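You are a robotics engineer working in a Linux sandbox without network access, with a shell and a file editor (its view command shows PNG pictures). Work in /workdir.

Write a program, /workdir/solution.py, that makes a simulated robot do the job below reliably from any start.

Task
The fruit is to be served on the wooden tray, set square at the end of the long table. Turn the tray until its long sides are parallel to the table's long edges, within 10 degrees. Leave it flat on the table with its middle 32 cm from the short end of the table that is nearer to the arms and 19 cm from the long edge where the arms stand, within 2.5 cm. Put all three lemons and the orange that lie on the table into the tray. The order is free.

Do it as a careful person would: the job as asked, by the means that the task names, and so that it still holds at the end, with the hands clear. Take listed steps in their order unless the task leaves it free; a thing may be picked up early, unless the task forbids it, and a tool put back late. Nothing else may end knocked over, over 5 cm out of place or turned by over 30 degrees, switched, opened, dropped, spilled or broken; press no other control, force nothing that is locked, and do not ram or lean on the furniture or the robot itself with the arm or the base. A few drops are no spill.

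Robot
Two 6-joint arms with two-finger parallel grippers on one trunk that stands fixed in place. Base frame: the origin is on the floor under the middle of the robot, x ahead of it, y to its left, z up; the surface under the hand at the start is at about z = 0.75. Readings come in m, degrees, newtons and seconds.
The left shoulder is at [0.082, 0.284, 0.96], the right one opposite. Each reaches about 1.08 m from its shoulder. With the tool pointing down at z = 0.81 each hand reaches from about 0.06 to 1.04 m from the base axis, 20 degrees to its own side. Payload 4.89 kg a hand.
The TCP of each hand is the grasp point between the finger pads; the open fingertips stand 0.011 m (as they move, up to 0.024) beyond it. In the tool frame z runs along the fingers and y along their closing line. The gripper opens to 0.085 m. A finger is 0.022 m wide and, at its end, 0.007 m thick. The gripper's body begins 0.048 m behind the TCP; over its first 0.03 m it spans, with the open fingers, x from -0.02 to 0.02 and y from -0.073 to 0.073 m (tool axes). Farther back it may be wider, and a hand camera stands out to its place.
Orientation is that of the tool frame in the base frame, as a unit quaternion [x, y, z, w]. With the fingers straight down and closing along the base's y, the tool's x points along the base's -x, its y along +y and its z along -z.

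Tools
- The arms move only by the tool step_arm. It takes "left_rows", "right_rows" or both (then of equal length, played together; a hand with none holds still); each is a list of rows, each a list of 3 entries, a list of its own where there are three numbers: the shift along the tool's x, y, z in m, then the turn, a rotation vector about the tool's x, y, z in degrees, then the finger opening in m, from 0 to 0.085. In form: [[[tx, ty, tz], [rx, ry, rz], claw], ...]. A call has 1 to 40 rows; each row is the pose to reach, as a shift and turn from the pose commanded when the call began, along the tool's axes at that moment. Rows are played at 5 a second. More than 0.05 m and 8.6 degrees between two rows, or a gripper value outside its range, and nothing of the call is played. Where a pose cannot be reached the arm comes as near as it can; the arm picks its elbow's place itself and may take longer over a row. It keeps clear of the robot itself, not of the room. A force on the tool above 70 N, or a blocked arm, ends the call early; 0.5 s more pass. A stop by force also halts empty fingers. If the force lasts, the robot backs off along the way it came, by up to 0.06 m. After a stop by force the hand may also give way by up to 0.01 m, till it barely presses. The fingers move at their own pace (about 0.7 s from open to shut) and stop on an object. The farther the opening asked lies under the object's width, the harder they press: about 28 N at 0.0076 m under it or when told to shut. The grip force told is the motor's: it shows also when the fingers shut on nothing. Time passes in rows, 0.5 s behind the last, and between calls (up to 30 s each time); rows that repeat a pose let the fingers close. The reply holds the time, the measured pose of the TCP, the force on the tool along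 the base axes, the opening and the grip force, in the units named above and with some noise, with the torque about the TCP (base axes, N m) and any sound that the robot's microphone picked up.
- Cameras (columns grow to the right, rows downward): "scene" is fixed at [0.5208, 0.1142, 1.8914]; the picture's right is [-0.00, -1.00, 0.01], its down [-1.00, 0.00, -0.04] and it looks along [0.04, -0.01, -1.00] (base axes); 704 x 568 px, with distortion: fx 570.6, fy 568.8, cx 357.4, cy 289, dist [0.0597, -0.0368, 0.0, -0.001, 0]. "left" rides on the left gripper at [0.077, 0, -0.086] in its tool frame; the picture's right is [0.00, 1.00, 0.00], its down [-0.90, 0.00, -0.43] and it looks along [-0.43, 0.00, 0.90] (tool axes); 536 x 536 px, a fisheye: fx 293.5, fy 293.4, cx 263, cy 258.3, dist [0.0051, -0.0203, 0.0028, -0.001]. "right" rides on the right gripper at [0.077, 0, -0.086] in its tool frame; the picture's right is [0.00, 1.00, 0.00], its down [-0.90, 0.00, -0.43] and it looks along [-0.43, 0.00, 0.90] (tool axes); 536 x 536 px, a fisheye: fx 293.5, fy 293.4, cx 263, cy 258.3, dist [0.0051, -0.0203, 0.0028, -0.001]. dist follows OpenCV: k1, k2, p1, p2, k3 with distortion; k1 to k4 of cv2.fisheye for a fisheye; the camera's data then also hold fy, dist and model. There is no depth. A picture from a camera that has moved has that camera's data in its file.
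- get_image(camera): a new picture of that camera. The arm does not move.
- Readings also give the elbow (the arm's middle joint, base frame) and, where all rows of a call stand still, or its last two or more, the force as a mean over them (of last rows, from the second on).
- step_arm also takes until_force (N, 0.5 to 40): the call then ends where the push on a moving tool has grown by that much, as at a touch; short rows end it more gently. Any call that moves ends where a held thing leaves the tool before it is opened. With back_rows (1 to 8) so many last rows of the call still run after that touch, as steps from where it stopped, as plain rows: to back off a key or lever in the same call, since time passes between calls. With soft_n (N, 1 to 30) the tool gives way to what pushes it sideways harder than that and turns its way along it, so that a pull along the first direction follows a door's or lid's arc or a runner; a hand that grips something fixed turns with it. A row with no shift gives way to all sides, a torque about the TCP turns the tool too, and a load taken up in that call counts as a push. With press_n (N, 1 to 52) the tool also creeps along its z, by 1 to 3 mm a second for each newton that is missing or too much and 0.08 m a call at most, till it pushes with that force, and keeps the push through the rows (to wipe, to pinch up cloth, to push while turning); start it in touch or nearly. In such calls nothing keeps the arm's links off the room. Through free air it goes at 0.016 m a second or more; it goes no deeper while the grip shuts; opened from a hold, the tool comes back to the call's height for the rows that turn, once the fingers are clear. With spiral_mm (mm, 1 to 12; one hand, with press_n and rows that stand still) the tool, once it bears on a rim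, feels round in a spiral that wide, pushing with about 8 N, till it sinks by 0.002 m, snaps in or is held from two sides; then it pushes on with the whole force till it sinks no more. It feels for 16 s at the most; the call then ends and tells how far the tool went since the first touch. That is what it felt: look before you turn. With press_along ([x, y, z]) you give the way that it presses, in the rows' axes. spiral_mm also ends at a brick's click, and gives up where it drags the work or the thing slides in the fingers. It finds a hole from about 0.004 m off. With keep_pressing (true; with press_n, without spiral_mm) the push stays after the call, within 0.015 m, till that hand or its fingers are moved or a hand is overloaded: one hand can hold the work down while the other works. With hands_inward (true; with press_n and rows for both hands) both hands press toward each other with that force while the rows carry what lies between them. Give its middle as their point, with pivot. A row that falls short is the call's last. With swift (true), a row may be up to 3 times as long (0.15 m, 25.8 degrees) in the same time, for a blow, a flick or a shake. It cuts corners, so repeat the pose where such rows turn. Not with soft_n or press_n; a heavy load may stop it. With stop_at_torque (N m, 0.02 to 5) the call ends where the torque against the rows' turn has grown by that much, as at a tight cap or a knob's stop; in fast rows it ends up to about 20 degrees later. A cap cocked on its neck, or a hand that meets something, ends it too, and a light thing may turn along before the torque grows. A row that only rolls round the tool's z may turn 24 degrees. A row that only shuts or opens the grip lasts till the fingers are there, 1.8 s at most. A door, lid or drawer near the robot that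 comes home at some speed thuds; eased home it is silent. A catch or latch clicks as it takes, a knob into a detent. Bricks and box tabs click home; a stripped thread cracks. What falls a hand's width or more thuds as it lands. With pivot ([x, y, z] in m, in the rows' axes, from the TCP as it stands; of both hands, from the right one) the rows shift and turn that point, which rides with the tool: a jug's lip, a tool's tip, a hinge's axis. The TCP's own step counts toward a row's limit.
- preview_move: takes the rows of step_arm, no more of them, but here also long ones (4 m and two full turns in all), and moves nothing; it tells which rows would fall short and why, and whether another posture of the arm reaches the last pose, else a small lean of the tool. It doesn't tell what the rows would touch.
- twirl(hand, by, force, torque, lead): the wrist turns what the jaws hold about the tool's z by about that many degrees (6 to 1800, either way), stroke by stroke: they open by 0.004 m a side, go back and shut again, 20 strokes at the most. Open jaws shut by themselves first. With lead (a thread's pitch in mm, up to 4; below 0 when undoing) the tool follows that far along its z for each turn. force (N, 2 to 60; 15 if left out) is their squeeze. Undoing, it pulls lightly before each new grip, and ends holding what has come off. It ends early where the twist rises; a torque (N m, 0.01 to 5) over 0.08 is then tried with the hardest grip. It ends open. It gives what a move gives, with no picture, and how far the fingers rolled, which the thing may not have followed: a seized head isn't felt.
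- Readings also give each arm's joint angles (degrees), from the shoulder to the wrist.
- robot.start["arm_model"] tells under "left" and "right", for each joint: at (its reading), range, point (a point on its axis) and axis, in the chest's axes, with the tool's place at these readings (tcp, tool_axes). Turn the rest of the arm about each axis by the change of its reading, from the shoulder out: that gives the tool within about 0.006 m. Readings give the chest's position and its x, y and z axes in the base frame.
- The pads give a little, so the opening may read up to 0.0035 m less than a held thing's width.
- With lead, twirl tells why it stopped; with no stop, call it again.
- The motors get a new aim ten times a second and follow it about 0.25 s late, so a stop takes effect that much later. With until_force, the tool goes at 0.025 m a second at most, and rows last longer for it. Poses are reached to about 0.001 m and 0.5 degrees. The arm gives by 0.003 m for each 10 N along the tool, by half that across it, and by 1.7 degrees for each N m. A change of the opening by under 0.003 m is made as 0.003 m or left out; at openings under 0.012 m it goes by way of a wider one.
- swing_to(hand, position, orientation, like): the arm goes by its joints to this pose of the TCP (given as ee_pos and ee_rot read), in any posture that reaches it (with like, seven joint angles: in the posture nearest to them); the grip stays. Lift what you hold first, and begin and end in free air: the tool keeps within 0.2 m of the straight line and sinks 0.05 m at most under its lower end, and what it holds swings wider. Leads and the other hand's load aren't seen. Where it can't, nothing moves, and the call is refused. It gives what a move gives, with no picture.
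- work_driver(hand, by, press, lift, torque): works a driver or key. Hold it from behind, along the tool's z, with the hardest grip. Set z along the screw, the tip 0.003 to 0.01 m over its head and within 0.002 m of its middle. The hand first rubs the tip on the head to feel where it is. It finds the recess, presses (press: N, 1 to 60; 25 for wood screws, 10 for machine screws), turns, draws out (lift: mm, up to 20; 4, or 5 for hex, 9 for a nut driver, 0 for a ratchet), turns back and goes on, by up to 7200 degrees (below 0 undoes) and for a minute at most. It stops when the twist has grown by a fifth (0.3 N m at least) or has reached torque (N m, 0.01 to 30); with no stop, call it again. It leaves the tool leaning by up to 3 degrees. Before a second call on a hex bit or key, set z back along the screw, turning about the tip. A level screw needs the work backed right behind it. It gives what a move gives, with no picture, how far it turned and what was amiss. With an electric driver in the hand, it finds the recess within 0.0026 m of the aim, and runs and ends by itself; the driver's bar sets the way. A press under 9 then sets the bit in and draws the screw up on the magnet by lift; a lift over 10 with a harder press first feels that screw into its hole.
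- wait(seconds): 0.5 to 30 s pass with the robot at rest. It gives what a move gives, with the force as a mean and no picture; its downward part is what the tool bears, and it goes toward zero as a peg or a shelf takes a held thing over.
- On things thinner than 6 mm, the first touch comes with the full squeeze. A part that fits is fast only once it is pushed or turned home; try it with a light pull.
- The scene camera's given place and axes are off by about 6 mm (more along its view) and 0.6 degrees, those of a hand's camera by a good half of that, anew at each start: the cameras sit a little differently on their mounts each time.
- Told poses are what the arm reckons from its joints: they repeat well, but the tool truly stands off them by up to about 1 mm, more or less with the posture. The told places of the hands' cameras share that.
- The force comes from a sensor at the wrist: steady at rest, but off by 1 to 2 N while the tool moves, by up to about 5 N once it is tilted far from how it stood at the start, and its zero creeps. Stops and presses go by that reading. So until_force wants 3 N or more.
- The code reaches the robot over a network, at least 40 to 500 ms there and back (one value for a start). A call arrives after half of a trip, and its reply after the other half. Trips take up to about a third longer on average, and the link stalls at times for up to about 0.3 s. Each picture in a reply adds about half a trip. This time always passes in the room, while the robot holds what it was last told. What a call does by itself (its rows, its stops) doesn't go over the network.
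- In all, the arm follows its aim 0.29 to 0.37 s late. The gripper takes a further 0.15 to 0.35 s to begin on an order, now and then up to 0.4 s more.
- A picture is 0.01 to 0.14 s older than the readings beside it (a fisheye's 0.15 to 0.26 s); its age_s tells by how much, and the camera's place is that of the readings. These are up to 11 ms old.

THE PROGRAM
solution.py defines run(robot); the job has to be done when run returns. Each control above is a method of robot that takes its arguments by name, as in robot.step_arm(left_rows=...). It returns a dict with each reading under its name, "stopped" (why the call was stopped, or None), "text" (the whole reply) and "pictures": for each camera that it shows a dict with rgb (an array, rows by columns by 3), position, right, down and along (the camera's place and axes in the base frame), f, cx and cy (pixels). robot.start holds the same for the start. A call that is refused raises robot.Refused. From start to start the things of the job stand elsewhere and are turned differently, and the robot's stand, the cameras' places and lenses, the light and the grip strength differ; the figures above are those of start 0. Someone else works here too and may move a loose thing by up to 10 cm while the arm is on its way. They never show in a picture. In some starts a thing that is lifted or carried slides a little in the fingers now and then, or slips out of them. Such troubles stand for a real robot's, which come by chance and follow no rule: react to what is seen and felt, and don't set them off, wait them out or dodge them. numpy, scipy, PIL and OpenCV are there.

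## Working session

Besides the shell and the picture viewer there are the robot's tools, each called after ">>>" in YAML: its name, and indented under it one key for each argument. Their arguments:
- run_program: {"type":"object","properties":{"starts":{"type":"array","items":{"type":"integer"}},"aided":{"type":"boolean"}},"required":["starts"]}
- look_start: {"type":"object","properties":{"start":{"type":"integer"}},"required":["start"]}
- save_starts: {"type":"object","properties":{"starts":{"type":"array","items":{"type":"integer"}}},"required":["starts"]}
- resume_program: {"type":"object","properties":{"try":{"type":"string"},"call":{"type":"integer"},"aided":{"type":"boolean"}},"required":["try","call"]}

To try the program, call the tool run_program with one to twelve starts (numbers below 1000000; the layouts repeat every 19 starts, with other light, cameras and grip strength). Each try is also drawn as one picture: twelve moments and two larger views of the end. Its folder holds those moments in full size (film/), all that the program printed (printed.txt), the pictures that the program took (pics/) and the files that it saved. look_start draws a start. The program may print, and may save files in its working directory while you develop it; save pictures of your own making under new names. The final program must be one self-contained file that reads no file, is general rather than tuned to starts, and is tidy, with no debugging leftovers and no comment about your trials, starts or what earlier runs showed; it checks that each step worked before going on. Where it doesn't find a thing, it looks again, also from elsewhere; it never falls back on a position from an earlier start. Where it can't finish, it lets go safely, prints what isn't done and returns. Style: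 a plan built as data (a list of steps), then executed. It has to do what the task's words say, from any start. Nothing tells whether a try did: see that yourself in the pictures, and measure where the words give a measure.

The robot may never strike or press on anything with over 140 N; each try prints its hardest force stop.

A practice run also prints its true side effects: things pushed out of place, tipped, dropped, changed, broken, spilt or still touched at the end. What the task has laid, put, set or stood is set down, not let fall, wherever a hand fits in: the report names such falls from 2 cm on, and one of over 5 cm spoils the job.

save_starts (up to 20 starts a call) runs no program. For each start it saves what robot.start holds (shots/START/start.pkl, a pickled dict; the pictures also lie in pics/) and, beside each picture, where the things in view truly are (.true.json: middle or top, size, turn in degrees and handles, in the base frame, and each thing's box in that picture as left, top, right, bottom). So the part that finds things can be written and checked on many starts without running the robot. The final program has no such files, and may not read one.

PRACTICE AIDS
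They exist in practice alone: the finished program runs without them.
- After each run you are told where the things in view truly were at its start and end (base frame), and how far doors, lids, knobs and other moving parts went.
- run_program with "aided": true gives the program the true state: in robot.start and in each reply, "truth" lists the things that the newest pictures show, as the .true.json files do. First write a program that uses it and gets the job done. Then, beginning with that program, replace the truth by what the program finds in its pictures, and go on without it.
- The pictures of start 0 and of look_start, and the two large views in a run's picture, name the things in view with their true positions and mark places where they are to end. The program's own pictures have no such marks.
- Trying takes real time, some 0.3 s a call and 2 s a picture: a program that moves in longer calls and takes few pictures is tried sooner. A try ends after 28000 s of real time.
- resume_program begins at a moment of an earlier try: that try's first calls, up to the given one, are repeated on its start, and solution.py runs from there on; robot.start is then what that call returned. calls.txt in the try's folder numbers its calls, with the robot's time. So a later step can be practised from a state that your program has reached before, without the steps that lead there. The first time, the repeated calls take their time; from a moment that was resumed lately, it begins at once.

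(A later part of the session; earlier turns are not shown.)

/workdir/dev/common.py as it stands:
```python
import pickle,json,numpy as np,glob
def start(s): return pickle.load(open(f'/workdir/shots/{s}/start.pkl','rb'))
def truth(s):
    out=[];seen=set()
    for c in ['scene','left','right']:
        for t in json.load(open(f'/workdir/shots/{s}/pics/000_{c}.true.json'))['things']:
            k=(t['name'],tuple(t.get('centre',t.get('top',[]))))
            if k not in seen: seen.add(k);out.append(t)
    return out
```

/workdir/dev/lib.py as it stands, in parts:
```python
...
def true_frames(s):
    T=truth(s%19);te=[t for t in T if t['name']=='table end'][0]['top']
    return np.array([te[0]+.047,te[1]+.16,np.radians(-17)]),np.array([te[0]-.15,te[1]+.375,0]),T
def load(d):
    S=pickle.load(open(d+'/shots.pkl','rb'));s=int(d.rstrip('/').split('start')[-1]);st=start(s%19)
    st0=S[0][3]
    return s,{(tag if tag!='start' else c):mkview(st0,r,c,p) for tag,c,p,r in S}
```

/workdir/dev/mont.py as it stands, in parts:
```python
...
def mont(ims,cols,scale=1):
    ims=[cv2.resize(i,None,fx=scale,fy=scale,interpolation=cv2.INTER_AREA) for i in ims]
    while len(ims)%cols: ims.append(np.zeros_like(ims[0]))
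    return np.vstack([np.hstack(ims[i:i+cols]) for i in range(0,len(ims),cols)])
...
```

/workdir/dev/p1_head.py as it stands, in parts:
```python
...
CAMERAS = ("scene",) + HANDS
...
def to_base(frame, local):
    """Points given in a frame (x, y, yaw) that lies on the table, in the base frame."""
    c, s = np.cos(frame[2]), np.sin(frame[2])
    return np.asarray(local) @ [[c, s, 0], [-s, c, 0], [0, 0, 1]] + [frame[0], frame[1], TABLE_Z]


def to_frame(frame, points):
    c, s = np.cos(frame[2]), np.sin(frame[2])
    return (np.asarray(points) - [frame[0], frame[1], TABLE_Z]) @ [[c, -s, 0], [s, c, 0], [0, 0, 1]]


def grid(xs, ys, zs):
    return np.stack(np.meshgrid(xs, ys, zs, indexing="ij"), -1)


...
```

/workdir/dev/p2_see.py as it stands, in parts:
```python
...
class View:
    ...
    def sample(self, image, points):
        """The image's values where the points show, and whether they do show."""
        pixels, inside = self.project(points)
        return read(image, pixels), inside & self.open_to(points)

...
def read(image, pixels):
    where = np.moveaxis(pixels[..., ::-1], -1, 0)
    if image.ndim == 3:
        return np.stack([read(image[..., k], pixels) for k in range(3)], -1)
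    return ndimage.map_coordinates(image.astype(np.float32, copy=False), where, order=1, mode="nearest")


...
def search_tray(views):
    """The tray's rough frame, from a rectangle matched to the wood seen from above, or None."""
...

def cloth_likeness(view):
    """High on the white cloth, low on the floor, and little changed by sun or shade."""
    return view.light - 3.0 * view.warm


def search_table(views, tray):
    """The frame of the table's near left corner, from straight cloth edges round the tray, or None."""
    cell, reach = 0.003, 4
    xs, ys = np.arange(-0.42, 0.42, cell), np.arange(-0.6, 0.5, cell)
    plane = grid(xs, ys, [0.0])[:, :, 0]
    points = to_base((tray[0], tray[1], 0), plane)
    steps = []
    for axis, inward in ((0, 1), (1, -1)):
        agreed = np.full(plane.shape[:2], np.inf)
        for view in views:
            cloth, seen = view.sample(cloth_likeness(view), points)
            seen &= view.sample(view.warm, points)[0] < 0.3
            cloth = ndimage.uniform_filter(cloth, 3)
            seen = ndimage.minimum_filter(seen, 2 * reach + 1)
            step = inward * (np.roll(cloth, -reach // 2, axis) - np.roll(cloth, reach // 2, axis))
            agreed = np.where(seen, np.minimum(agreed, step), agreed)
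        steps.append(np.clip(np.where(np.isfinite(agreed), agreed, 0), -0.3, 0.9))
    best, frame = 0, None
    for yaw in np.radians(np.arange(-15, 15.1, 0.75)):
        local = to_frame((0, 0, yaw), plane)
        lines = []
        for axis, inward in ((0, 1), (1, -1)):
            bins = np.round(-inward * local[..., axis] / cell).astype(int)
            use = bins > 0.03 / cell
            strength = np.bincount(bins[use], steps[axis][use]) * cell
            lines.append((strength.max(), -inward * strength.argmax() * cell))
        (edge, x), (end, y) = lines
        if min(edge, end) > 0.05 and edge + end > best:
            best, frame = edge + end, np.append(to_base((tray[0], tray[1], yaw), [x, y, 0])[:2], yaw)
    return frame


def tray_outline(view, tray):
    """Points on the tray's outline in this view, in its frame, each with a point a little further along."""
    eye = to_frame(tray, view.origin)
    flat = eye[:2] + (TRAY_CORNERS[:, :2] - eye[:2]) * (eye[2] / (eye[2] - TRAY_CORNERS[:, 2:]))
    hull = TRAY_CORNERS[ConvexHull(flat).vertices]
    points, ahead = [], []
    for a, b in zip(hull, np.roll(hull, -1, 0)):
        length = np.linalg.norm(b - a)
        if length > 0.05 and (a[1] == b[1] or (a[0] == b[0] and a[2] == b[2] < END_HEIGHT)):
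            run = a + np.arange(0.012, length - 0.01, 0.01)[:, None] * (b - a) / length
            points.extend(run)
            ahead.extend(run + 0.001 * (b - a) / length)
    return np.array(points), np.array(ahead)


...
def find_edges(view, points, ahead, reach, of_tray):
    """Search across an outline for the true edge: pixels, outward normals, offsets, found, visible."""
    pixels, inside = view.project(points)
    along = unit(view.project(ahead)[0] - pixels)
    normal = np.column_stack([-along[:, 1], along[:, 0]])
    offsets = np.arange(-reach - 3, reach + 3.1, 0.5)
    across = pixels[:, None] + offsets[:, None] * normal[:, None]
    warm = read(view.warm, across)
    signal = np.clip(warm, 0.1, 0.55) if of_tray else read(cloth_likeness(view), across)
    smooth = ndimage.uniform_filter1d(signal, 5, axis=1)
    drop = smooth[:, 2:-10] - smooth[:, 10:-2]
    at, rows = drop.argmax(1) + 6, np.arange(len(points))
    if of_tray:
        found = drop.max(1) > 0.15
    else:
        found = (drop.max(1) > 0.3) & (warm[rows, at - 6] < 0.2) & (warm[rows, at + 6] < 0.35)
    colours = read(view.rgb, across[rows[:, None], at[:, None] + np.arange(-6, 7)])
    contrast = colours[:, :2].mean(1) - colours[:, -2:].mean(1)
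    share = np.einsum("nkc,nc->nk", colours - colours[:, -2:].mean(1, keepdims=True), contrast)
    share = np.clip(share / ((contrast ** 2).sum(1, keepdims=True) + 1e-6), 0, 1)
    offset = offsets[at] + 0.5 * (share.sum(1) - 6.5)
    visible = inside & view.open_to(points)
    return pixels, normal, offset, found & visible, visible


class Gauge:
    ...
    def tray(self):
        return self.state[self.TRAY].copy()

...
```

```bash
cd /workdir; cat dev/p3_arm.py dev/lib.py dev/base.py dev/t1.py dev/mont.py; cat solution.py | tail -80
```

```text
# ---------------------------------------------------------------- the robot's shape

Pose = namedtuple("Pose", "position axes")


def facing(heading=0.0, tilt=0.0):
    """Tool axes with the fingers down, swung forward by tilt and then round the vertical by heading."""
    turns = np.stack(np.broadcast_arrays(heading, -np.asarray(tilt)), -1)
    return Rotation.from_euler("ZY", turns).as_matrix() @ np.diag([-1.0, 1.0, -1.0])


def fingertip(gap):
    """How far the fingertips stand beyond the TCP at this opening."""
    return 0.0243 - 0.057 * (1 - np.cos(np.arcsin(gap / 0.114 - 0.094)))


def hand_balls(gap):
    """Balls (x, y, z, radius) in the tool frame that cover the fingers, the body and the camera."""
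    tip, inner = fingertip(gap), gap / 2
    finger = np.array([[0.006, inner + 0.004, tip - 0.005, 0.006], [-0.006, inner + 0.004, tip - 0.005, 0.006],
                       [0, inner + 0.008, tip - 0.022, 0.012], [0, inner + 0.014, tip - 0.041, 0.017],
                       [0, 0.03 + 0.52 * inner, -0.056, 0.022], [0, 0.03 + 0.25 * inner, -0.08, 0.027]])
    body = [[0, 0, -0.1, 0.042], [0, 0, -0.13, 0.044], [0, 0, -0.165, 0.044], [0, 0, -0.2, 0.046],
            [0, 0, -0.242, 0.056], [0, 0, -0.27, 0.046], [0.082, 0, -0.098, 0.024], [0.06, 0, -0.125, 0.024]]
    return np.vstack([finger, finger * [1, -1, 1, 1], body])


FINGER_BALLS = 12


class Arm:
    """Where an arm's links are for given poses of its tool, with the elbow up."""

    def __init__(self, start, hand):
        model = start["arm_model"][hand]
        points, hinge = np.array(model["point"]), np.array(model["axis"][1])
        self.shoulder = np.array(start["chest position"]) + np.append(points[0, :2], points[1, 2])
        self.upper, self.fore = (np.linalg.norm(np.cross(points[b] - points[a], hinge)) for a, b in ((1, 3), (3, 4)))
        self.aside = (points[5] - points[0]) @ hinge
        to_tcp, tool_z = np.array(model["tcp"]) - points[5], np.array(model["axis"][6])
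        self.hand_length = abs(to_tcp @ tool_z)
        self.wrist_length = np.linalg.norm(np.cross(to_tcp, tool_z))

    def balls(self, poses, gap):
        """For a row of poses: the balls' centres, their radii, and whether each pose is in easy reach."""
        position, axes = np.reshape(poses.position, (-1, 3)), np.reshape(poses.axes, (-1, 3, 3))
        wrist = position - self.hand_length * axes[:, :, 2]
        out = wrist - self.shoulder
        swing = np.arctan2(out[:, 1], out[:, 0]) - np.arcsin(np.clip(self.aside / np.hypot(*out[:, :2].T), -1, 1))
        hinge = np.column_stack([-np.sin(swing), np.cos(swing), 0 * swing])
        link = unit(np.cross(axes[:, :, 2], hinge))
        knuckle = wrist - self.wrist_length * link
        fore_end = knuckle - self.aside * hinge
        span = np.linalg.norm(fore_end - self.shoulder, axis=1, keepdims=True)
        way = (fore_end - self.shoulder) / span
        ahead = np.minimum((span ** 2 + self.upper ** 2 - self.fore ** 2) / (2 * span), self.upper)
        elbow = self.shoulder + ahead * way + np.sqrt(self.upper ** 2 - ahead ** 2) * np.cross(way, hinge)
        links = [(wrist + knuckle) / 2, knuckle, knuckle - 0.025 * link, (knuckle + fore_end) / 2,
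                 fore_end, fore_end - 0.15 * self.aside * hinge]
        links += [fore_end + share * (elbow - fore_end) for share in np.arange(1, 7) / 6]
        hand = hand_balls(gap)
        centres = np.concatenate([position[:, None] + np.einsum("nij,kj->nki", axes, hand[:, :3]),
                                  np.stack(links, 1)], 1)
        radii = np.concatenate([hand[:, 3], [0.048, 0.056, 0.046, 0.048, 0.056, 0.046], np.full(6, 0.05)])
        easy = ((span[:, 0] < self.upper + self.fore - 0.012) & (span[:, 0] > 0.22)
                & ((link * axes[:, :, 0]).sum(1) < np.cos(np.radians(25))))
        return centres, radii, easy

    def body(self, pose, gap):
        centres, radii, _ = self.balls(pose, gap)
        return np.column_stack([centres[0], radii])


def read_pose(reading, hand):
    return Pose(np.array(reading[hand + "_ee_pos"], float), Rotation.from_quat(reading[hand + "_ee_rot"]).as_matrix())


import sys,glob,pickle,json,time
sys.path.insert(0,'/workdir/dev')
from common import start,truth
from mont import mont
for f in sorted(glob.glob('/workdir/dev/p[0-9]_*.py')): exec(compile(open(f).read(),f,'exec'))
def mkview(st,reading,c,pic):
    B=np.vstack([Arm(st,h).body(read_pose(reading,h),reading[h+'_finger_gap']) for h in HANDS])
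    return View(c,pic,B)
def true_frames(s):
    T=truth(s%19);te=[t for t in T if t['name']=='table end'][0]['top']
    return np.array([te[0]+.047,te[1]+.16,np.radians(-17)]),np.array([te[0]-.15,te[1]+.375,0]),T
def load(d):
    S=pickle.load(open(d+'/shots.pkl','rb'));s=int(d.rstrip('/').split('start')[-1]);st=start(s%19)
    st0=S[0][3]
    return s,{(tag if tag!='start' else c):mkview(st0,r,c,p) for tag,c,p,r in S}
import numpy as np, pickle
from scipy.spatial.transform import Rotation as Rot, Slerp
DOWN=np.diag([-1.,1,-1])
def ori(az=0,tilt=0,roll=0):
    return Rot.from_euler('z',az,degrees=True).as_matrix()@Rot.from_euler('y',-tilt,degrees=True).as_matrix()@DOWN@Rot.from_euler('z',roll,degrees=True).as_matrix()
class X:
    def __init__(s,robot):
        s.r=robot;s.last=robot.start;s.gap={'left':.085,'right':.085};s.shots=[]
    def pose(s,h): return np.array(s.last[h+'_ee_pos']),Rot.from_quat(s.last[h+'_ee_rot']).as_matrix()
    def rows(s,h,p,R,n,gap):
        p0,R0=s.pose(h);d=R0.T@(np.array(p)-p0);w=Rot.from_matrix(R0.T@R).as_rotvec(degrees=True)
        return [[list(map(float,d*k/n)),list(map(float,w*k/n)),gap] for k in range(1,n+1)]
    def go(s,step=0.04,gap=None,**kw):
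        t={h:kw.pop(h) for h in('left','right') if h in kw}
        n=1
        for h,(p,R) in t.items():
            p0,R0=s.pose(h)
            n=max(n,int(np.ceil(np.linalg.norm(p-p0)/step)),int(np.ceil(np.degrees(Rot.from_matrix(R0.T@R).magnitude())/8)))
            if gap is not None:s.gap[h]=gap
        s.last=s.r.step_arm(**{h+'_rows':s.rows(h,p,R,n,s.gap[h]) for h,(p,R) in t.items()},**kw)
        for h,(p,R) in t.items():
            print(h,np.round(p,3),'->',s.last[h+'_ee_pos'],s.last[h+'_ft_force'],s.last[h+'_finger_gap'],s.last[h+'_grasp_force'],s.last['stopped'],list(s.last.get('pictures',{})),s.last['time'])
        return s.last
    def shot(s,c,tag=''):
        r=s.r.get_image(camera=c);s.shots.append((tag,c,r['pictures'][c],{k:v for k,v in r.items() if k!='pictures'}))
        return r
    def save(s): pickle.dump(s.shots,open('shots.pkl','wb'))
from lib import *
np.set_printoptions(precision=1,suppress=True,linewidth=160)
ims=[]
for s in range(19):
    st=start(s);t0=time.time()
    V=[mkview(st,st,c,st['pictures'][c]) for c in CAMERAS]
    tt,tb,T=true_frames(s)
    fr=search_tray(V);g=Gauge();ok=g.fit(V,fr)
    k=np.array([1000,1000,57.3])
    F=find_fruit(V,g.tray,tb)
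    out=[]
    for f in F:
        t=min([t for t in T if t['name'] in WANTED],key=lambda t:np.linalg.norm(f.centre-t['centre']))
        out.append(f"{f.kind[0]}{(f.centre-t['centre'])[:2]*1000} r{(f.radius-t['size'][1]/2)*1000:.1f} a{np.degrees(half_turns_off(f.heading-np.radians(t['yaw']))):.0f} d{f.doubt:.1f}")
    print(s,ok,(fr-tt)*k,(g.tray-tt)*k,f'{time.time()-t0:.1f}s',*out)
    if s<4:
      for v in V:
        im=v.picture['rgb'].copy()
        im[v.peel('lemon')]=(0,255,0);im[v.peel('orange')]=(255,0,255)
        h,w=im.shape[:2];px=np.stack(np.meshgrid(np.arange(w),np.arange(h)),-1).reshape(-1,2)
        b=~v.open_to(v.origin+v.rays(px)*(1.1 if v.camera=='scene' else .3)).reshape(h,w);im[b]=im[b]//2+np.array([0,0,120],'u1')
        p,_=tray_outline(v,g.tray)
        for q in v.project(to_base(g.tray,p))[0]:cv2.circle(im,tuple(np.round(q).astype(int)),1,(255,0,0),-1)
        ims.append(cv2.resize(im[...,::-1],(480,450)))
cv2.imwrite('/workdir/dev/a.png',mont(ims,4))
import cv2,numpy as np,sys
def mont(ims,cols,scale=1):
    ims=[cv2.resize(i,None,fx=scale,fy=scale,interpolation=cv2.INTER_AREA) for i in ims]
    while len(ims)%cols: ims.append(np.zeros_like(ims[0]))
    return np.vstack([np.hstack(ims[i:i+cols]) for i in range(0,len(ims),cols)])
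if __name__=='__main__':
    for k,rng in enumerate([range(0,6),range(6,12),range(12,19)]):
        ims=[]
        for s in rng:
            i=cv2.imread(f'shots/{s}/pics/000_scene.png');cv2.putText(i,str(s),(10,30),0,1,(0,0,255),2);ims.append(i)
        cv2.imwrite(f'dev/m{k}.png',mont(ims,3,0.9))
        hinge = np.column_stack([-np.sin(swing), np.cos(swing), 0 * swing])
        link = unit(np.cross(axes[:, :, 2], hinge))
        knuckle = wrist - self.wrist_length * link
        fore_end = knuckle - self.aside * hinge
        span = np.linalg.norm(fore_end - self.shoulder, axis=1, keepdims=True)
        way = (fore_end - self.shoulder) / span
        ahead = np.minimum((span ** 2 + self.upper ** 2 - self.fore ** 2) / (2 * span), self.upper)
        elbow = self.shoulder + ahead * way + np.sqrt(self.upper ** 2 - ahead ** 2) * np.cross(way, hinge)
        links = [(wrist + knuckle) / 2, knuckle, knuckle - 0.025 * link, (knuckle + fore_end) / 2,
                 fore_end, fore_end - 0.15 * self.aside * hinge]
        links += [fore_end + share * (elbow - fore_end) for share in np.arange(1, 7) / 6]
        hand = hand_balls(gap)
        centres = np.concatenate([position[:, None] + np.einsum("nij,kj->nki", axes, hand[:, :3]),
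                                  np.stack(links, 1)], 1)
        radii = np.concatenate([hand[:, 3], [0.048, 0.056, 0.046, 0.048, 0.056, 0.046], np.full(6, 0.05)])
        easy = ((span[:, 0] < self.upper + self.fore - 0.012) & (span[:, 0] > 0.22)
                & ((link * axes[:, :, 0]).sum(1) < np.cos(np.radians(25))))
        return centres, radii, easy

    def body(self, pose, gap):
        centres, radii, _ = self.balls(pose, gap)
        return np.column_stack([centres[0], radii])


def read_pose(reading, hand):
    return Pose(np.array(reading[hand + "_ee_pos"], float), Rotation.from_quat(reading[hand + "_ee_rot"]).as_matrix())


import numpy as np, pickle
from scipy.spatial.transform import Rotation as Rot, Slerp
DOWN=np.diag([-1.,1,-1])
def ori(az=0,tilt=0,roll=0):
    return Rot.from_euler('z',az,degrees=True).as_matrix()@Rot.from_euler('y',-tilt,degrees=True).as_matrix()@DOWN@Rot.from_euler('z',roll,degrees=True).as_matrix()
class X:
    def __init__(s,robot):
        s.r=robot;s.last=robot.start;s.gap={'left':.085,'right':.085};s.shots=[]
    def pose(s,h): return np.array(s.last[h+'_ee_pos']),Rot.from_quat(s.last[h+'_ee_rot']).as_matrix()
    def rows(s,h,p,R,n,gap):
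        p0,R0=s.pose(h);d=R0.T@(np.array(p)-p0);w=Rot.from_matrix(R0.T@R).as_rotvec(degrees=True)
        return [[list(map(float,d*k/n)),list(map(float,w*k/n)),gap] for k in range(1,n+1)]
    def go(s,step=0.04,gap=None,**kw):
        t={h:kw.pop(h) for h in('left','right') if h in kw}
        n=1
        for h,(p,R) in t.items():
            p0,R0=s.pose(h)
            n=max(n,int(np.ceil(np.linalg.norm(p-p0)/step)),int(np.ceil(np.degrees(Rot.from_matrix(R0.T@R).magnitude())/8)))
            if gap is not None:s.gap[h]=gap
        s.last=s.r.step_arm(**{h+'_rows':s.rows(h,p,R,n,s.gap[h]) for h,(p,R) in t.items()},**kw)
        for h,(p,R) in t.items():
            print(h,np.round(p,3),'->',s.last[h+'_ee_pos'],s.last[h+'_ft_force'],s.last[h+'_finger_gap'],s.last[h+'_grasp_force'],s.last['stopped'],list(s.last.get('pictures',{})),s.last['time'])
        return s.last
    def shot(s,c,tag=''):
        r=s.r.get_image(camera=c);s.shots.append((tag,c,r['pictures'][c],{k:v for k,v in r.items() if k!='pictures'}))
        return r
    def save(s): pickle.dump(s.shots,open('shots.pkl','wb'))
def run(robot):
    x=X(robot);A=np.array;st=robot.start
    def view(c,pic):
        B=np.vstack([Arm(st,h).body(read_pose(x.last,h),x.last[h+'_finger_gap']) for h in HANDS])
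        return View(c,pic,B)
    def look(c,tag):
        p=robot.get_image(camera=c)['pictures'][c]
        x.shots.append((tag,c,p,{k:v for k,v in x.last.items() if k!='pictures'}));return view(c,p)
    for c in CAMERAS: x.shots.append(('start',c,st['pictures'][c],{k:v for k,v in st.items() if k!='pictures'}))
    V=[view(c,st['pictures'][c]) for c in CAMERAS]
    t=search_tray(V)
    def go(**k):
        x.go(**k);x.last=robot.wait(seconds=0.5)
    go(left=(A([t[0],t[1],1.05]),ori()),right=(A([t[0]-.2,t[1]-.6,1.05]),ori()))
    v=look('left','L1')
    tb=search_table([v],t);print(t,tb)
    if tb is None: tb=A([t[0]-.197,t[1]+.215,0])
    ex,ey=tb[:2]
    go(left=(A([ex+.13,ey-.22,1.03]),ori(-80)));look('left','L2')
    go(left=(A([ex+.22,ey-.38,1.0]),ori(-70,35)),right=(A([ex-.05,ey-.85,1.05]),ori()));look('left','L3')
    go(left=(A([ex-.12,ey+.05,1.08]),ori()),right=(A([ex+.13,ey-.62,1.0]),ori(0,10)));look('right','R1')
    go(right=(A([ex+.12,ey-.60,1.0]),ori(-30,35)));look('right','R2')
    go(right=(A([ex+.09,ey-.87,1.0]),ori(20,30)));look('right','R3')
    go(right=(A([ex-.15,ey-.95,1.08]),ori()));look('scene','S')
    x.save()
```

View /workdir/start0/pics/000_scene.png

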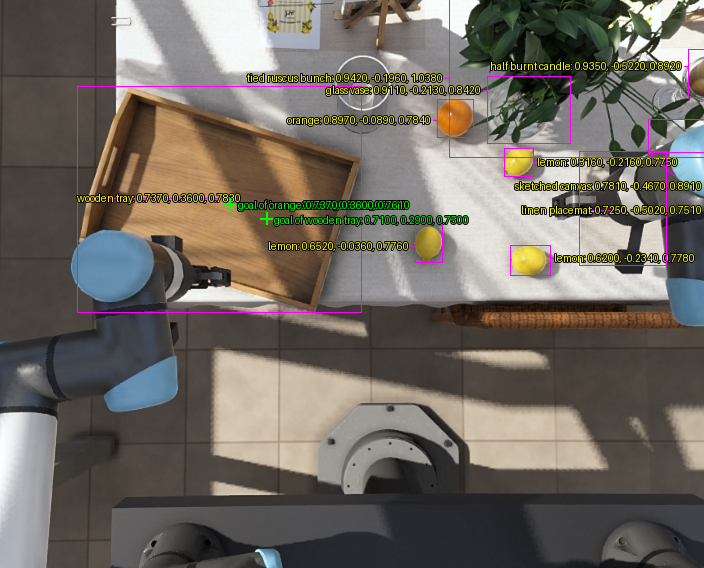

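```bash
cd /workdir; ls runs; ls runs/004_start19; cat > dev/t4.py <<'E'
from lib import *
import sys
d=sys.argv[1]
s,V=load(d)
ims=[]
for k,v in V.items():
    im=cv2.resize(v.picture['rgb'][...,::-1],(480,450));cv2.putText(im,k,(10,30),0,1,(0,0,255),2);ims.append(im)
cv2.imwrite('/workdir/dev/a.png',mont(ims,4))
E
cd dev; python t4.py ../runs/004_start19; cat ../shots/0/pics/000_scene.true.json | head -c 3000
```

```text
002_start4
003_start0
004_start19
004_start20
004_start21
004_start22
004_start23
004_start24
004_start25
004_start26
004_start27
004_start28
004_start29
004_start30
calls.txt
film
film.png
pics
printed.txt
shots.pkl
solution.py
{"time_s": 0.0, "things": [{"name": "wooden tray", "centre": [0.737, 0.36, 0.783], "size": [0.46, 0.31, 0.062], "yaw": -107.0, "tilt": 0, "foot_top_z": [0.75, 0.815], "handles": [[0.802, 0.574, 0.809], [0.671, 0.145, 0.806]], "box": [77, 86, 361, 312]}, {"name": "table end", "top": [0.69, 0.2, 0.75], "size": [0.5, 0.24], "yaw": -90.0}, {"name": "lemon", "centre": [0.816, -0.216, 0.775], "size": [0.066, 0.05, 0.05], "yaw": -50.0, "tilt": 0, "foot_top_z": [0.75, 0.8], "box": [504, 148, 533, 176]}, {"name": "tray", "top": [0.737, 0.36, 0.761], "size": [0.428, 0.278], "yaw": -107.0}, {"name": "lemon", "centre": [0.652, -0.036, 0.776], "size": [0.069, 0.052, 0.052], "yaw": 176.0, "tilt": 0, "foot_top_z": [0.75, 0.802], "box": [415, 225, 442, 262]}, {"name": "lemon", "centre": [0.62, -0.234, 0.778], "size": [0.072, 0.056, 0.056], "yaw": -90.0, "tilt": 0, "foot_top_z": [0.75, 0.806], "box": [510, 245, 550, 275]}, {"name": "orange", "centre": [0.897, -0.089, 0.784], "size": [0.069, 0.069, 0.069], "yaw": -123.0, "tilt": 3, "foot_top_z": [0.748, 0.821], "box": [437, 99, 473, 137]}, {"name": "tied ruscus bunch", "centre": [0.942, -0.196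, 1.038], "size": [0.426, 0.366, 0.56], "yaw": -90.0, "tilt": 0, "foot_top_z": [0.758, 1.319], "box": [449, -4, 717, 157]}, {"name": "sketched canvas", "centre": [0.781, -0.467, 0.891], "size": [0.143, 0.014, 0.188], "yaw": -94.0, "tilt": 21, "foot_top_z": [0.801, 0.981], "box": [648, 119, 711, 152]}, {"name": "table easel", "centre": [0.774, -0.462, 0.855], "size": [0.172, 0.077, 0.208], "yaw": -94.0, "tilt": 0, "foot_top_z": [0.751, 0.959]}, {"name": "easel back leg", "centre": [0.816, -0.465, 0.85], "handles": [[0.83, -0.466, 0.792]], "moves": "turns", "axis": [-0.06, -1.0, 0.0], "pivot": [0.801, -0.464, 0.937], "now": 26.0, "shut_open": [0.0, 26.0]}, {"name": "glass vase", "centre": [0.911, -0.213, 0.842], "size": [0.119, 0.116, 0.184], "yaw": -90.0, "tilt": 0, "foot_top_z": [0.75, 0.934], "box": [487, 76, 570, 143]}, {"name": "linen placemat", "centre": [0.725, -0.502, 0.751], "corners": [[0.839, -0.661, 0.751], [0.837, -0.341, 0.751], [0.611, -0.343, 0.751], [0.613, -0.663, 0.751]], "top_z": 0.751, "own_corners": [[0.611, -0.343, 0.751], [0.613, -0.663, 0.751], [0.839, -0.661, 0.751], [0.837, -0.341, 0.751]], "lies_open": 1.0, "box": [579, 151, 666, 265]}, {"name": "half burnt candle", "centre": [0.935, -0.522, 0.892], "size": [0.065, 0.065, 0.061], "yaw": -70.0, "tilt": 0, "foot_top_z": [0.862, 0.923], "box": [688, 49, 720, 97]}]}
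```

View /workdir/dev/a.png

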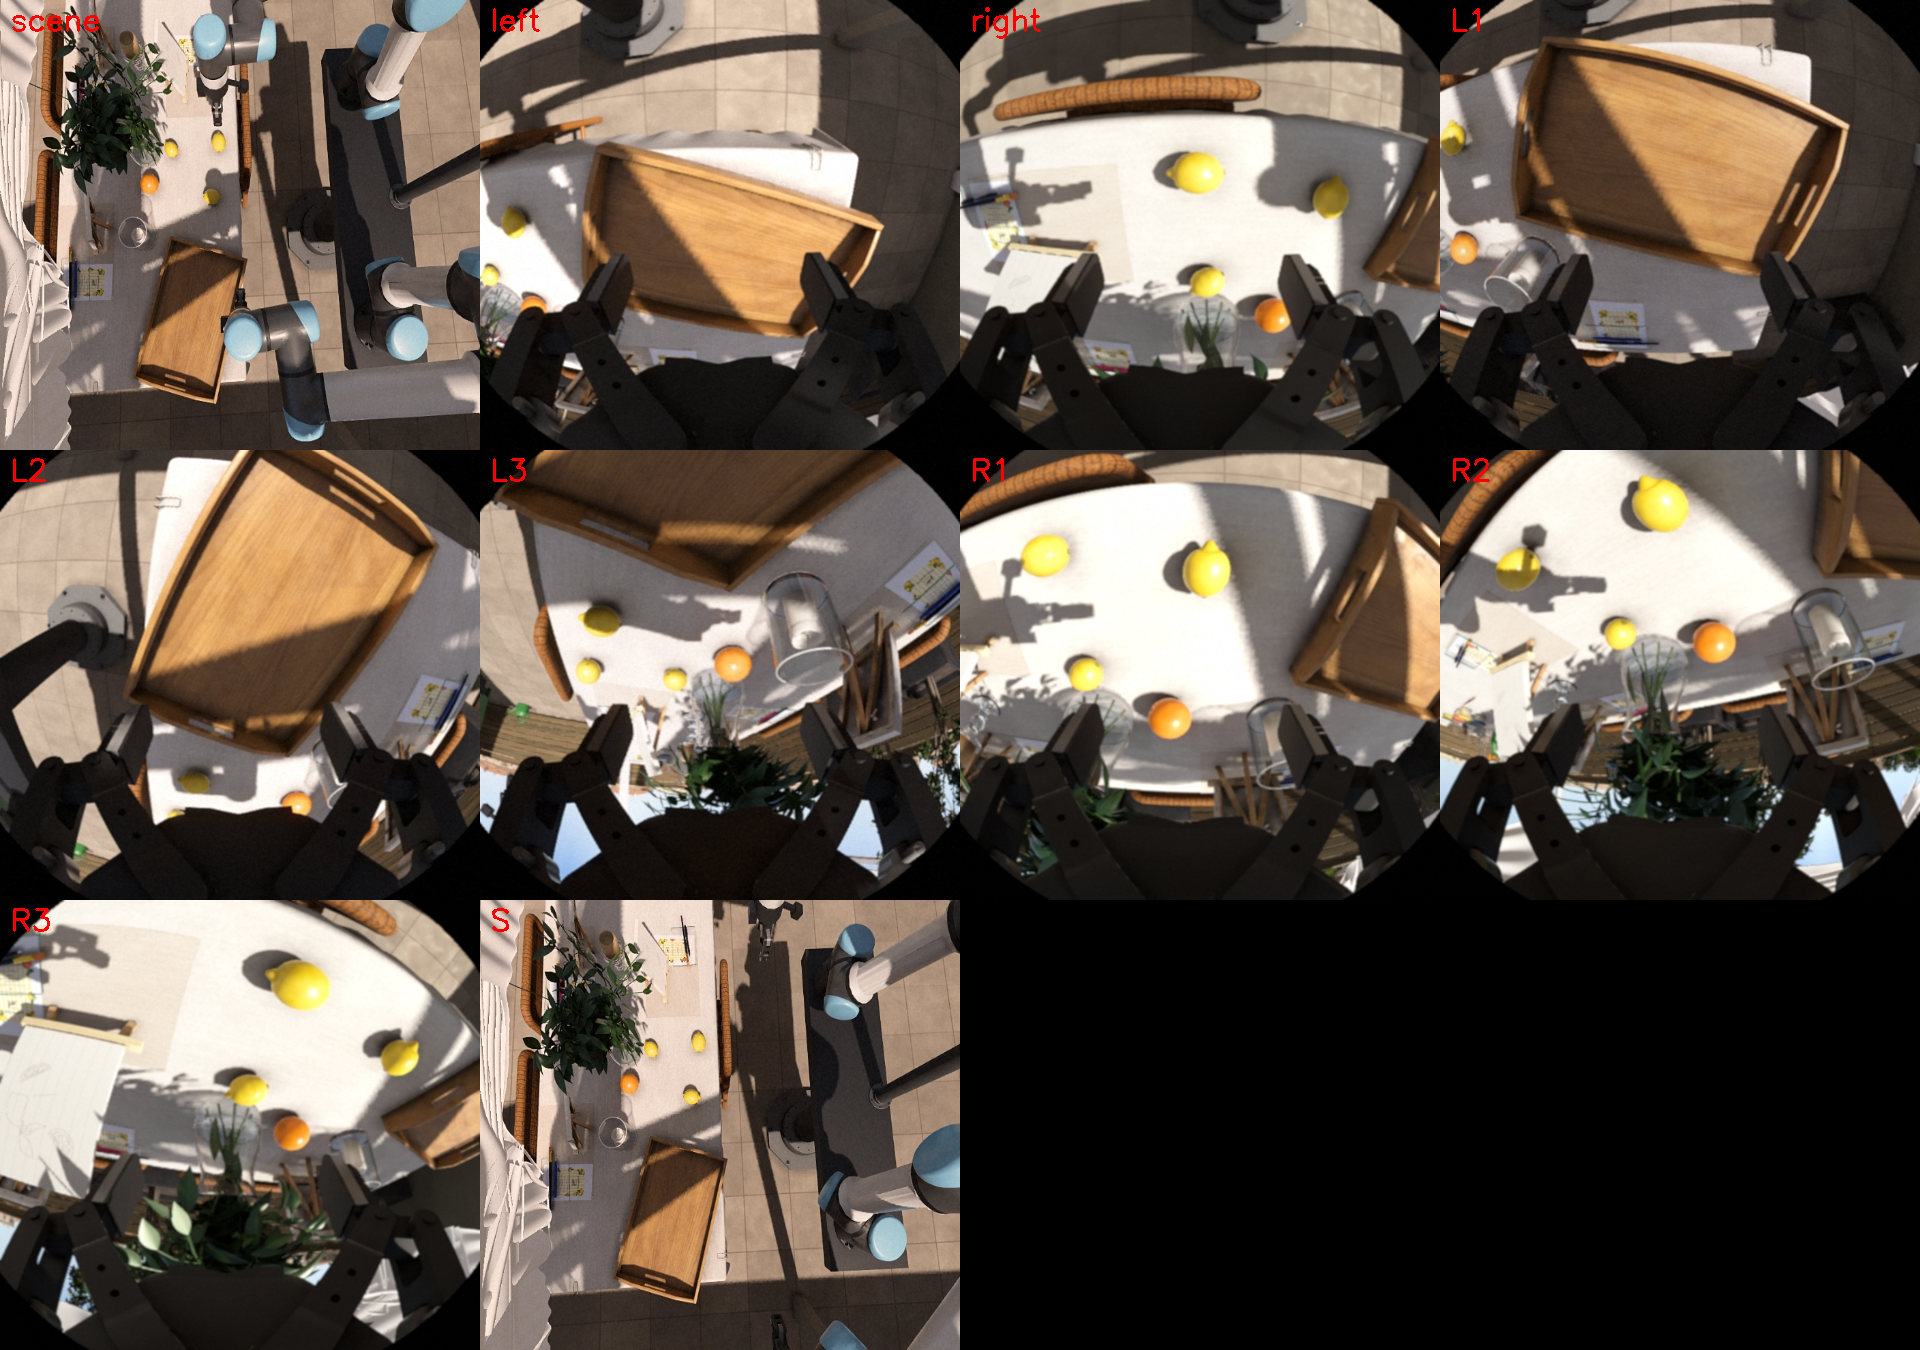

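```bash
cd /workdir/dev; cat > t5.py <<'E'
from lib import *
ims=[]
for n in range(19,31):
    s,V=load(f'../runs/004_start{n}')
    for k in ('L1','L2'):
        v=V[k]
        w=cv2.GaussianBlur(v.warm,(0,0),1)
        im=np.clip((0.45-w)/0.7*255,0,255).astype('u1')
        im=cv2.resize(cv2.cvtColor(im,cv2.COLOR_GRAY2BGR),(320,320));cv2.putText(im,f'{n}{k}',(10,30),0,.8,(0,0,255),2);ims.append(im)
cv2.imwrite('/workdir/dev/a.png',mont(ims,6))
E
python t5.py
```

```text
(no output)
```

View /workdir/dev/a.png

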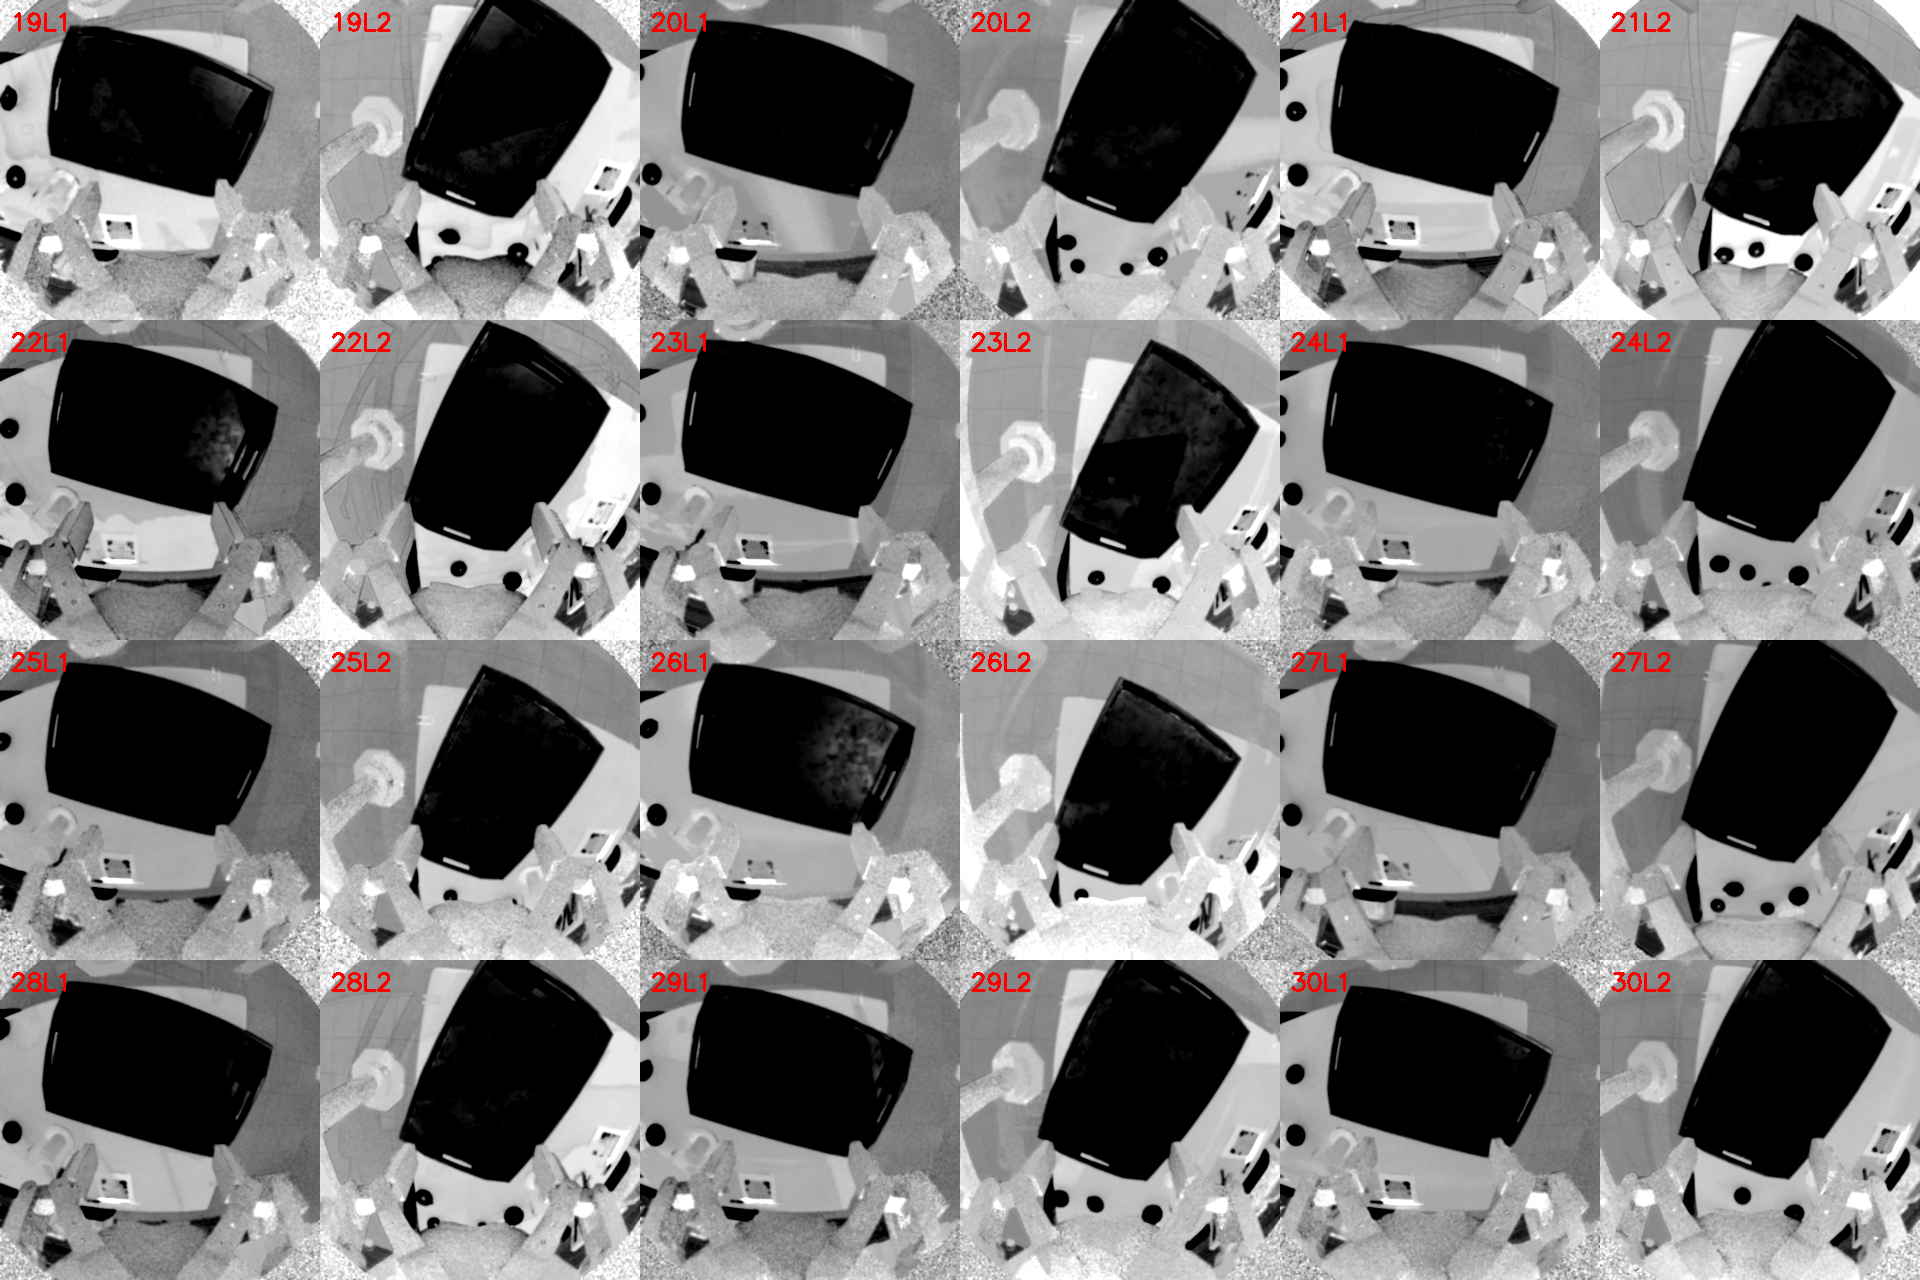

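```bash
cd /workdir/dev; python - <<'E'
import re
s=open('p2_see.py').read()
a=s.index('def cloth_likeness');b=s.index('def tray_outline')
s=s[:a]+'''def search_table(views, tray):
    """The frame of the table's near left corner, or None. The cloth is a cooler white than the floor,
    in sun and shade alike, and only edges at the table's height fall together in all views."""
    cell, reach = 0.003, 3
    plane = grid(np.arange(-0.42, 0.42, cell), np.arange(-0.6, 0.5, cell), [0.0])[:, :, 0]
    points = to_base((tray[0], tray[1], 0), plane)
    steps, counts = np.zeros((2, 2) + plane.shape[:2])
    for view in views:
        warm, seen = view.sample(view.warm, points)
        seen = ndimage.minimum_filter(seen & (warm < 0.42), 2 * reach + 5)
        warm = ndimage.uniform_filter(warm, 3)
        for axis, inward in ((0, 1), (1, -1)):
            step = inward * (np.roll(warm, reach, axis) - np.roll(warm, -reach, axis))
            steps[axis] += seen * (np.clip(step / 0.15, -1, 1) - 0.1)
            counts[axis] += seen
    steps /= np.maximum(counts, 2)
    best, frame = 0, None
    for yaw in np.radians(np.arange(-15, 15.1, 0.75)):
        local = to_frame((0, 0, yaw), plane)
        lines = []
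        for axis, inward in ((0, 1), (1, -1)):
            bins = np.round(-inward * local[..., axis] / cell).astype(int)
            use = bins > 0.03 / cell
            strength = ndimage.uniform_filter1d(np.bincount(bins[use], steps[axis][use]) * cell, 3)
            lines.append((strength.max(), -inward * strength.argmax() * cell))
        (edge, x), (end, y) = lines
        if min(edge, end) > 0.035 and edge + end > best:
            best, frame = edge + end, np.append(to_base((tray[0], tray[1], yaw), [x, y, 0])[:2], yaw)
            global DBG; DBG=(edge,end)
    return frame


'''+s[b:]
s=s.replace('''    signal = np.clip(warm, 0.1, 0.55) if of_tray else read(cloth_likeness(view), across)
''','''    signal = np.clip(warm, 0.1, 0.55) if of_tray else 0.04 * read(view.light, across) - warm
''')
s=s.replace('''found = (drop.max(1) > 0.3) & (warm[rows, at - 6] < 0.2) & (warm[rows, at + 6] < 0.35)''','''found = (drop.max(1) > 0.08) & (warm[rows, at - 6] < 0.2) & (warm[rows, at + 6] < 0.4)''')
open('p2_see.py','w').write(s)
E
cat > t6.py <<'E'
import lib
from lib import *
np.set_printoptions(precision=1,suppress=True,linewidth=160)
k=np.array([1000,1000,57.3])
for n in range(19,31):
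    s,V=load(f'../runs/004_start{n}');tt,tb,T=true_frames(s)
    t=search_tray([V[c] for c in CAMERAS])
    o=[]
    for keys in (['L1'],['left','L1'],['left','L1','L2'],['scene','left','right','L1','L2']):
        f=search_table([V[c] for c in keys],t)
        o.append('None' if f is None else f'{(f-tb)*k} {lib.DBG[0]:.2f} {lib.DBG[1]:.2f}')
    print(n,*o,sep=' | ')
E
python t6.py
```

```text
19 | [ 2. -1.  0.] 0.15 0.05 | [ 2. -1.  0.] 0.30 0.13 | [ 2. -1.  0.] 0.30 0.14 | [2. 2. 0.] 0.36 0.22
20 | None | [-8.7  4.3  0.8] 0.13 0.04 | None | None
21 | [3. 0. 0.] 0.14 0.04 | [0. 0. 0.] 0.35 0.10 | [3. 0. 0.] 0.41 0.13 | [ 3. -3.  0.] 0.46 0.16
22 | None | [-1.1 -3.4 -0.8] 0.24 0.07 | [-4.  0.  0.] 0.25 0.11 | [-4.   0.4  0.8] 0.31 0.13
23 | [4. 1. 0.] 0.13 0.04 | [ 1. -2.  0.] 0.26 0.13 | [ 1. -2.  0.] 0.33 0.18 | [4. 4. 0.] 0.36 0.19
24 | None | [0. 1. 0.] 0.19 0.05 | [0. 4. 0.] 0.22 0.06 | [0. 7. 0.] 0.25 0.14
25 | [ 8. -1.  0.] 0.14 0.04 | [ 5. -1.  0.] 0.25 0.06 | [ 5.3 -3.5  0.8] 0.29 0.14 | [5. 2. 0.] 0.32 0.21
26 | None | [ 7. -1.  0.] 0.25 0.04 | [ 1.1 -0.5  0.8] 0.29 0.11 | [ 6.8 -1.5 -0.8] 0.24 0.06
27 | [-2.  7.  0.] 0.13 0.04 | [-5.  7.  0.] 0.21 0.12 | [-5.  7.  0.] 0.22 0.12 | [-5.  7.  0.] 0.39 0.17
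28 | [ 7.7  3.5 -0.8] 0.13 0.04 | [ 7.7  3.5 -0.8] 0.24 0.11 | [ 7.7  3.5 -0.8] 0.24 0.13 | [ 4.7  3.6 -0.8] 0.33 0.13
29 | [ 4.7 -6.6 -0.8] 0.14 0.04 | [ 1.7 -3.5 -0.8] 0.21 0.11 | [ 1.7 -3.5 -0.8] 0.23 0.14 | [-4. -3.  0.] 0.22 0.16
30 | None | [ 5.7 -6.6 -0.8] 0.17 0.04 | [ 3. -3.  0.] 0.22 0.04 | [-49.7 -12.    3.8] 0.15 0.04
```

```bash
cd /workdir/dev; cat > t7.py <<'E'
import lib
from lib import *
ims=[]
for n in (20,24,30):
    s,V=load(f'../runs/004_start{n}');tt,tb,T=true_frames(s)
    plane = grid(np.arange(-0.42, 0.42, .003), np.arange(-0.6, 0.5, .003), [0.0])[:, :, 0]
    P=to_base((tt[0],tt[1],0),plane)
    for c in ['scene','left','right','L1','L2']:
        v=V[c];w,seen=v.sample(v.warm,P)
        im=cv2.cvtColor(np.clip((0.45-w)/0.7*255,0,255).astype('u1'),cv2.COLOR_GRAY2BGR);im[~seen]=(120,0,0)
        ims.append(np.ascontiguousarray(im[::-1,::-1]))
        ims[-1]=np.vstack([ims[-1],np.ascontiguousarray(v.sample(v.rgb,P)[0].clip(0,255).astype('u1')[::-1,::-1,::-1])])
cv2.imwrite('a.png',mont(ims,5))
E
python t7.py
```

```text
(no output)
```

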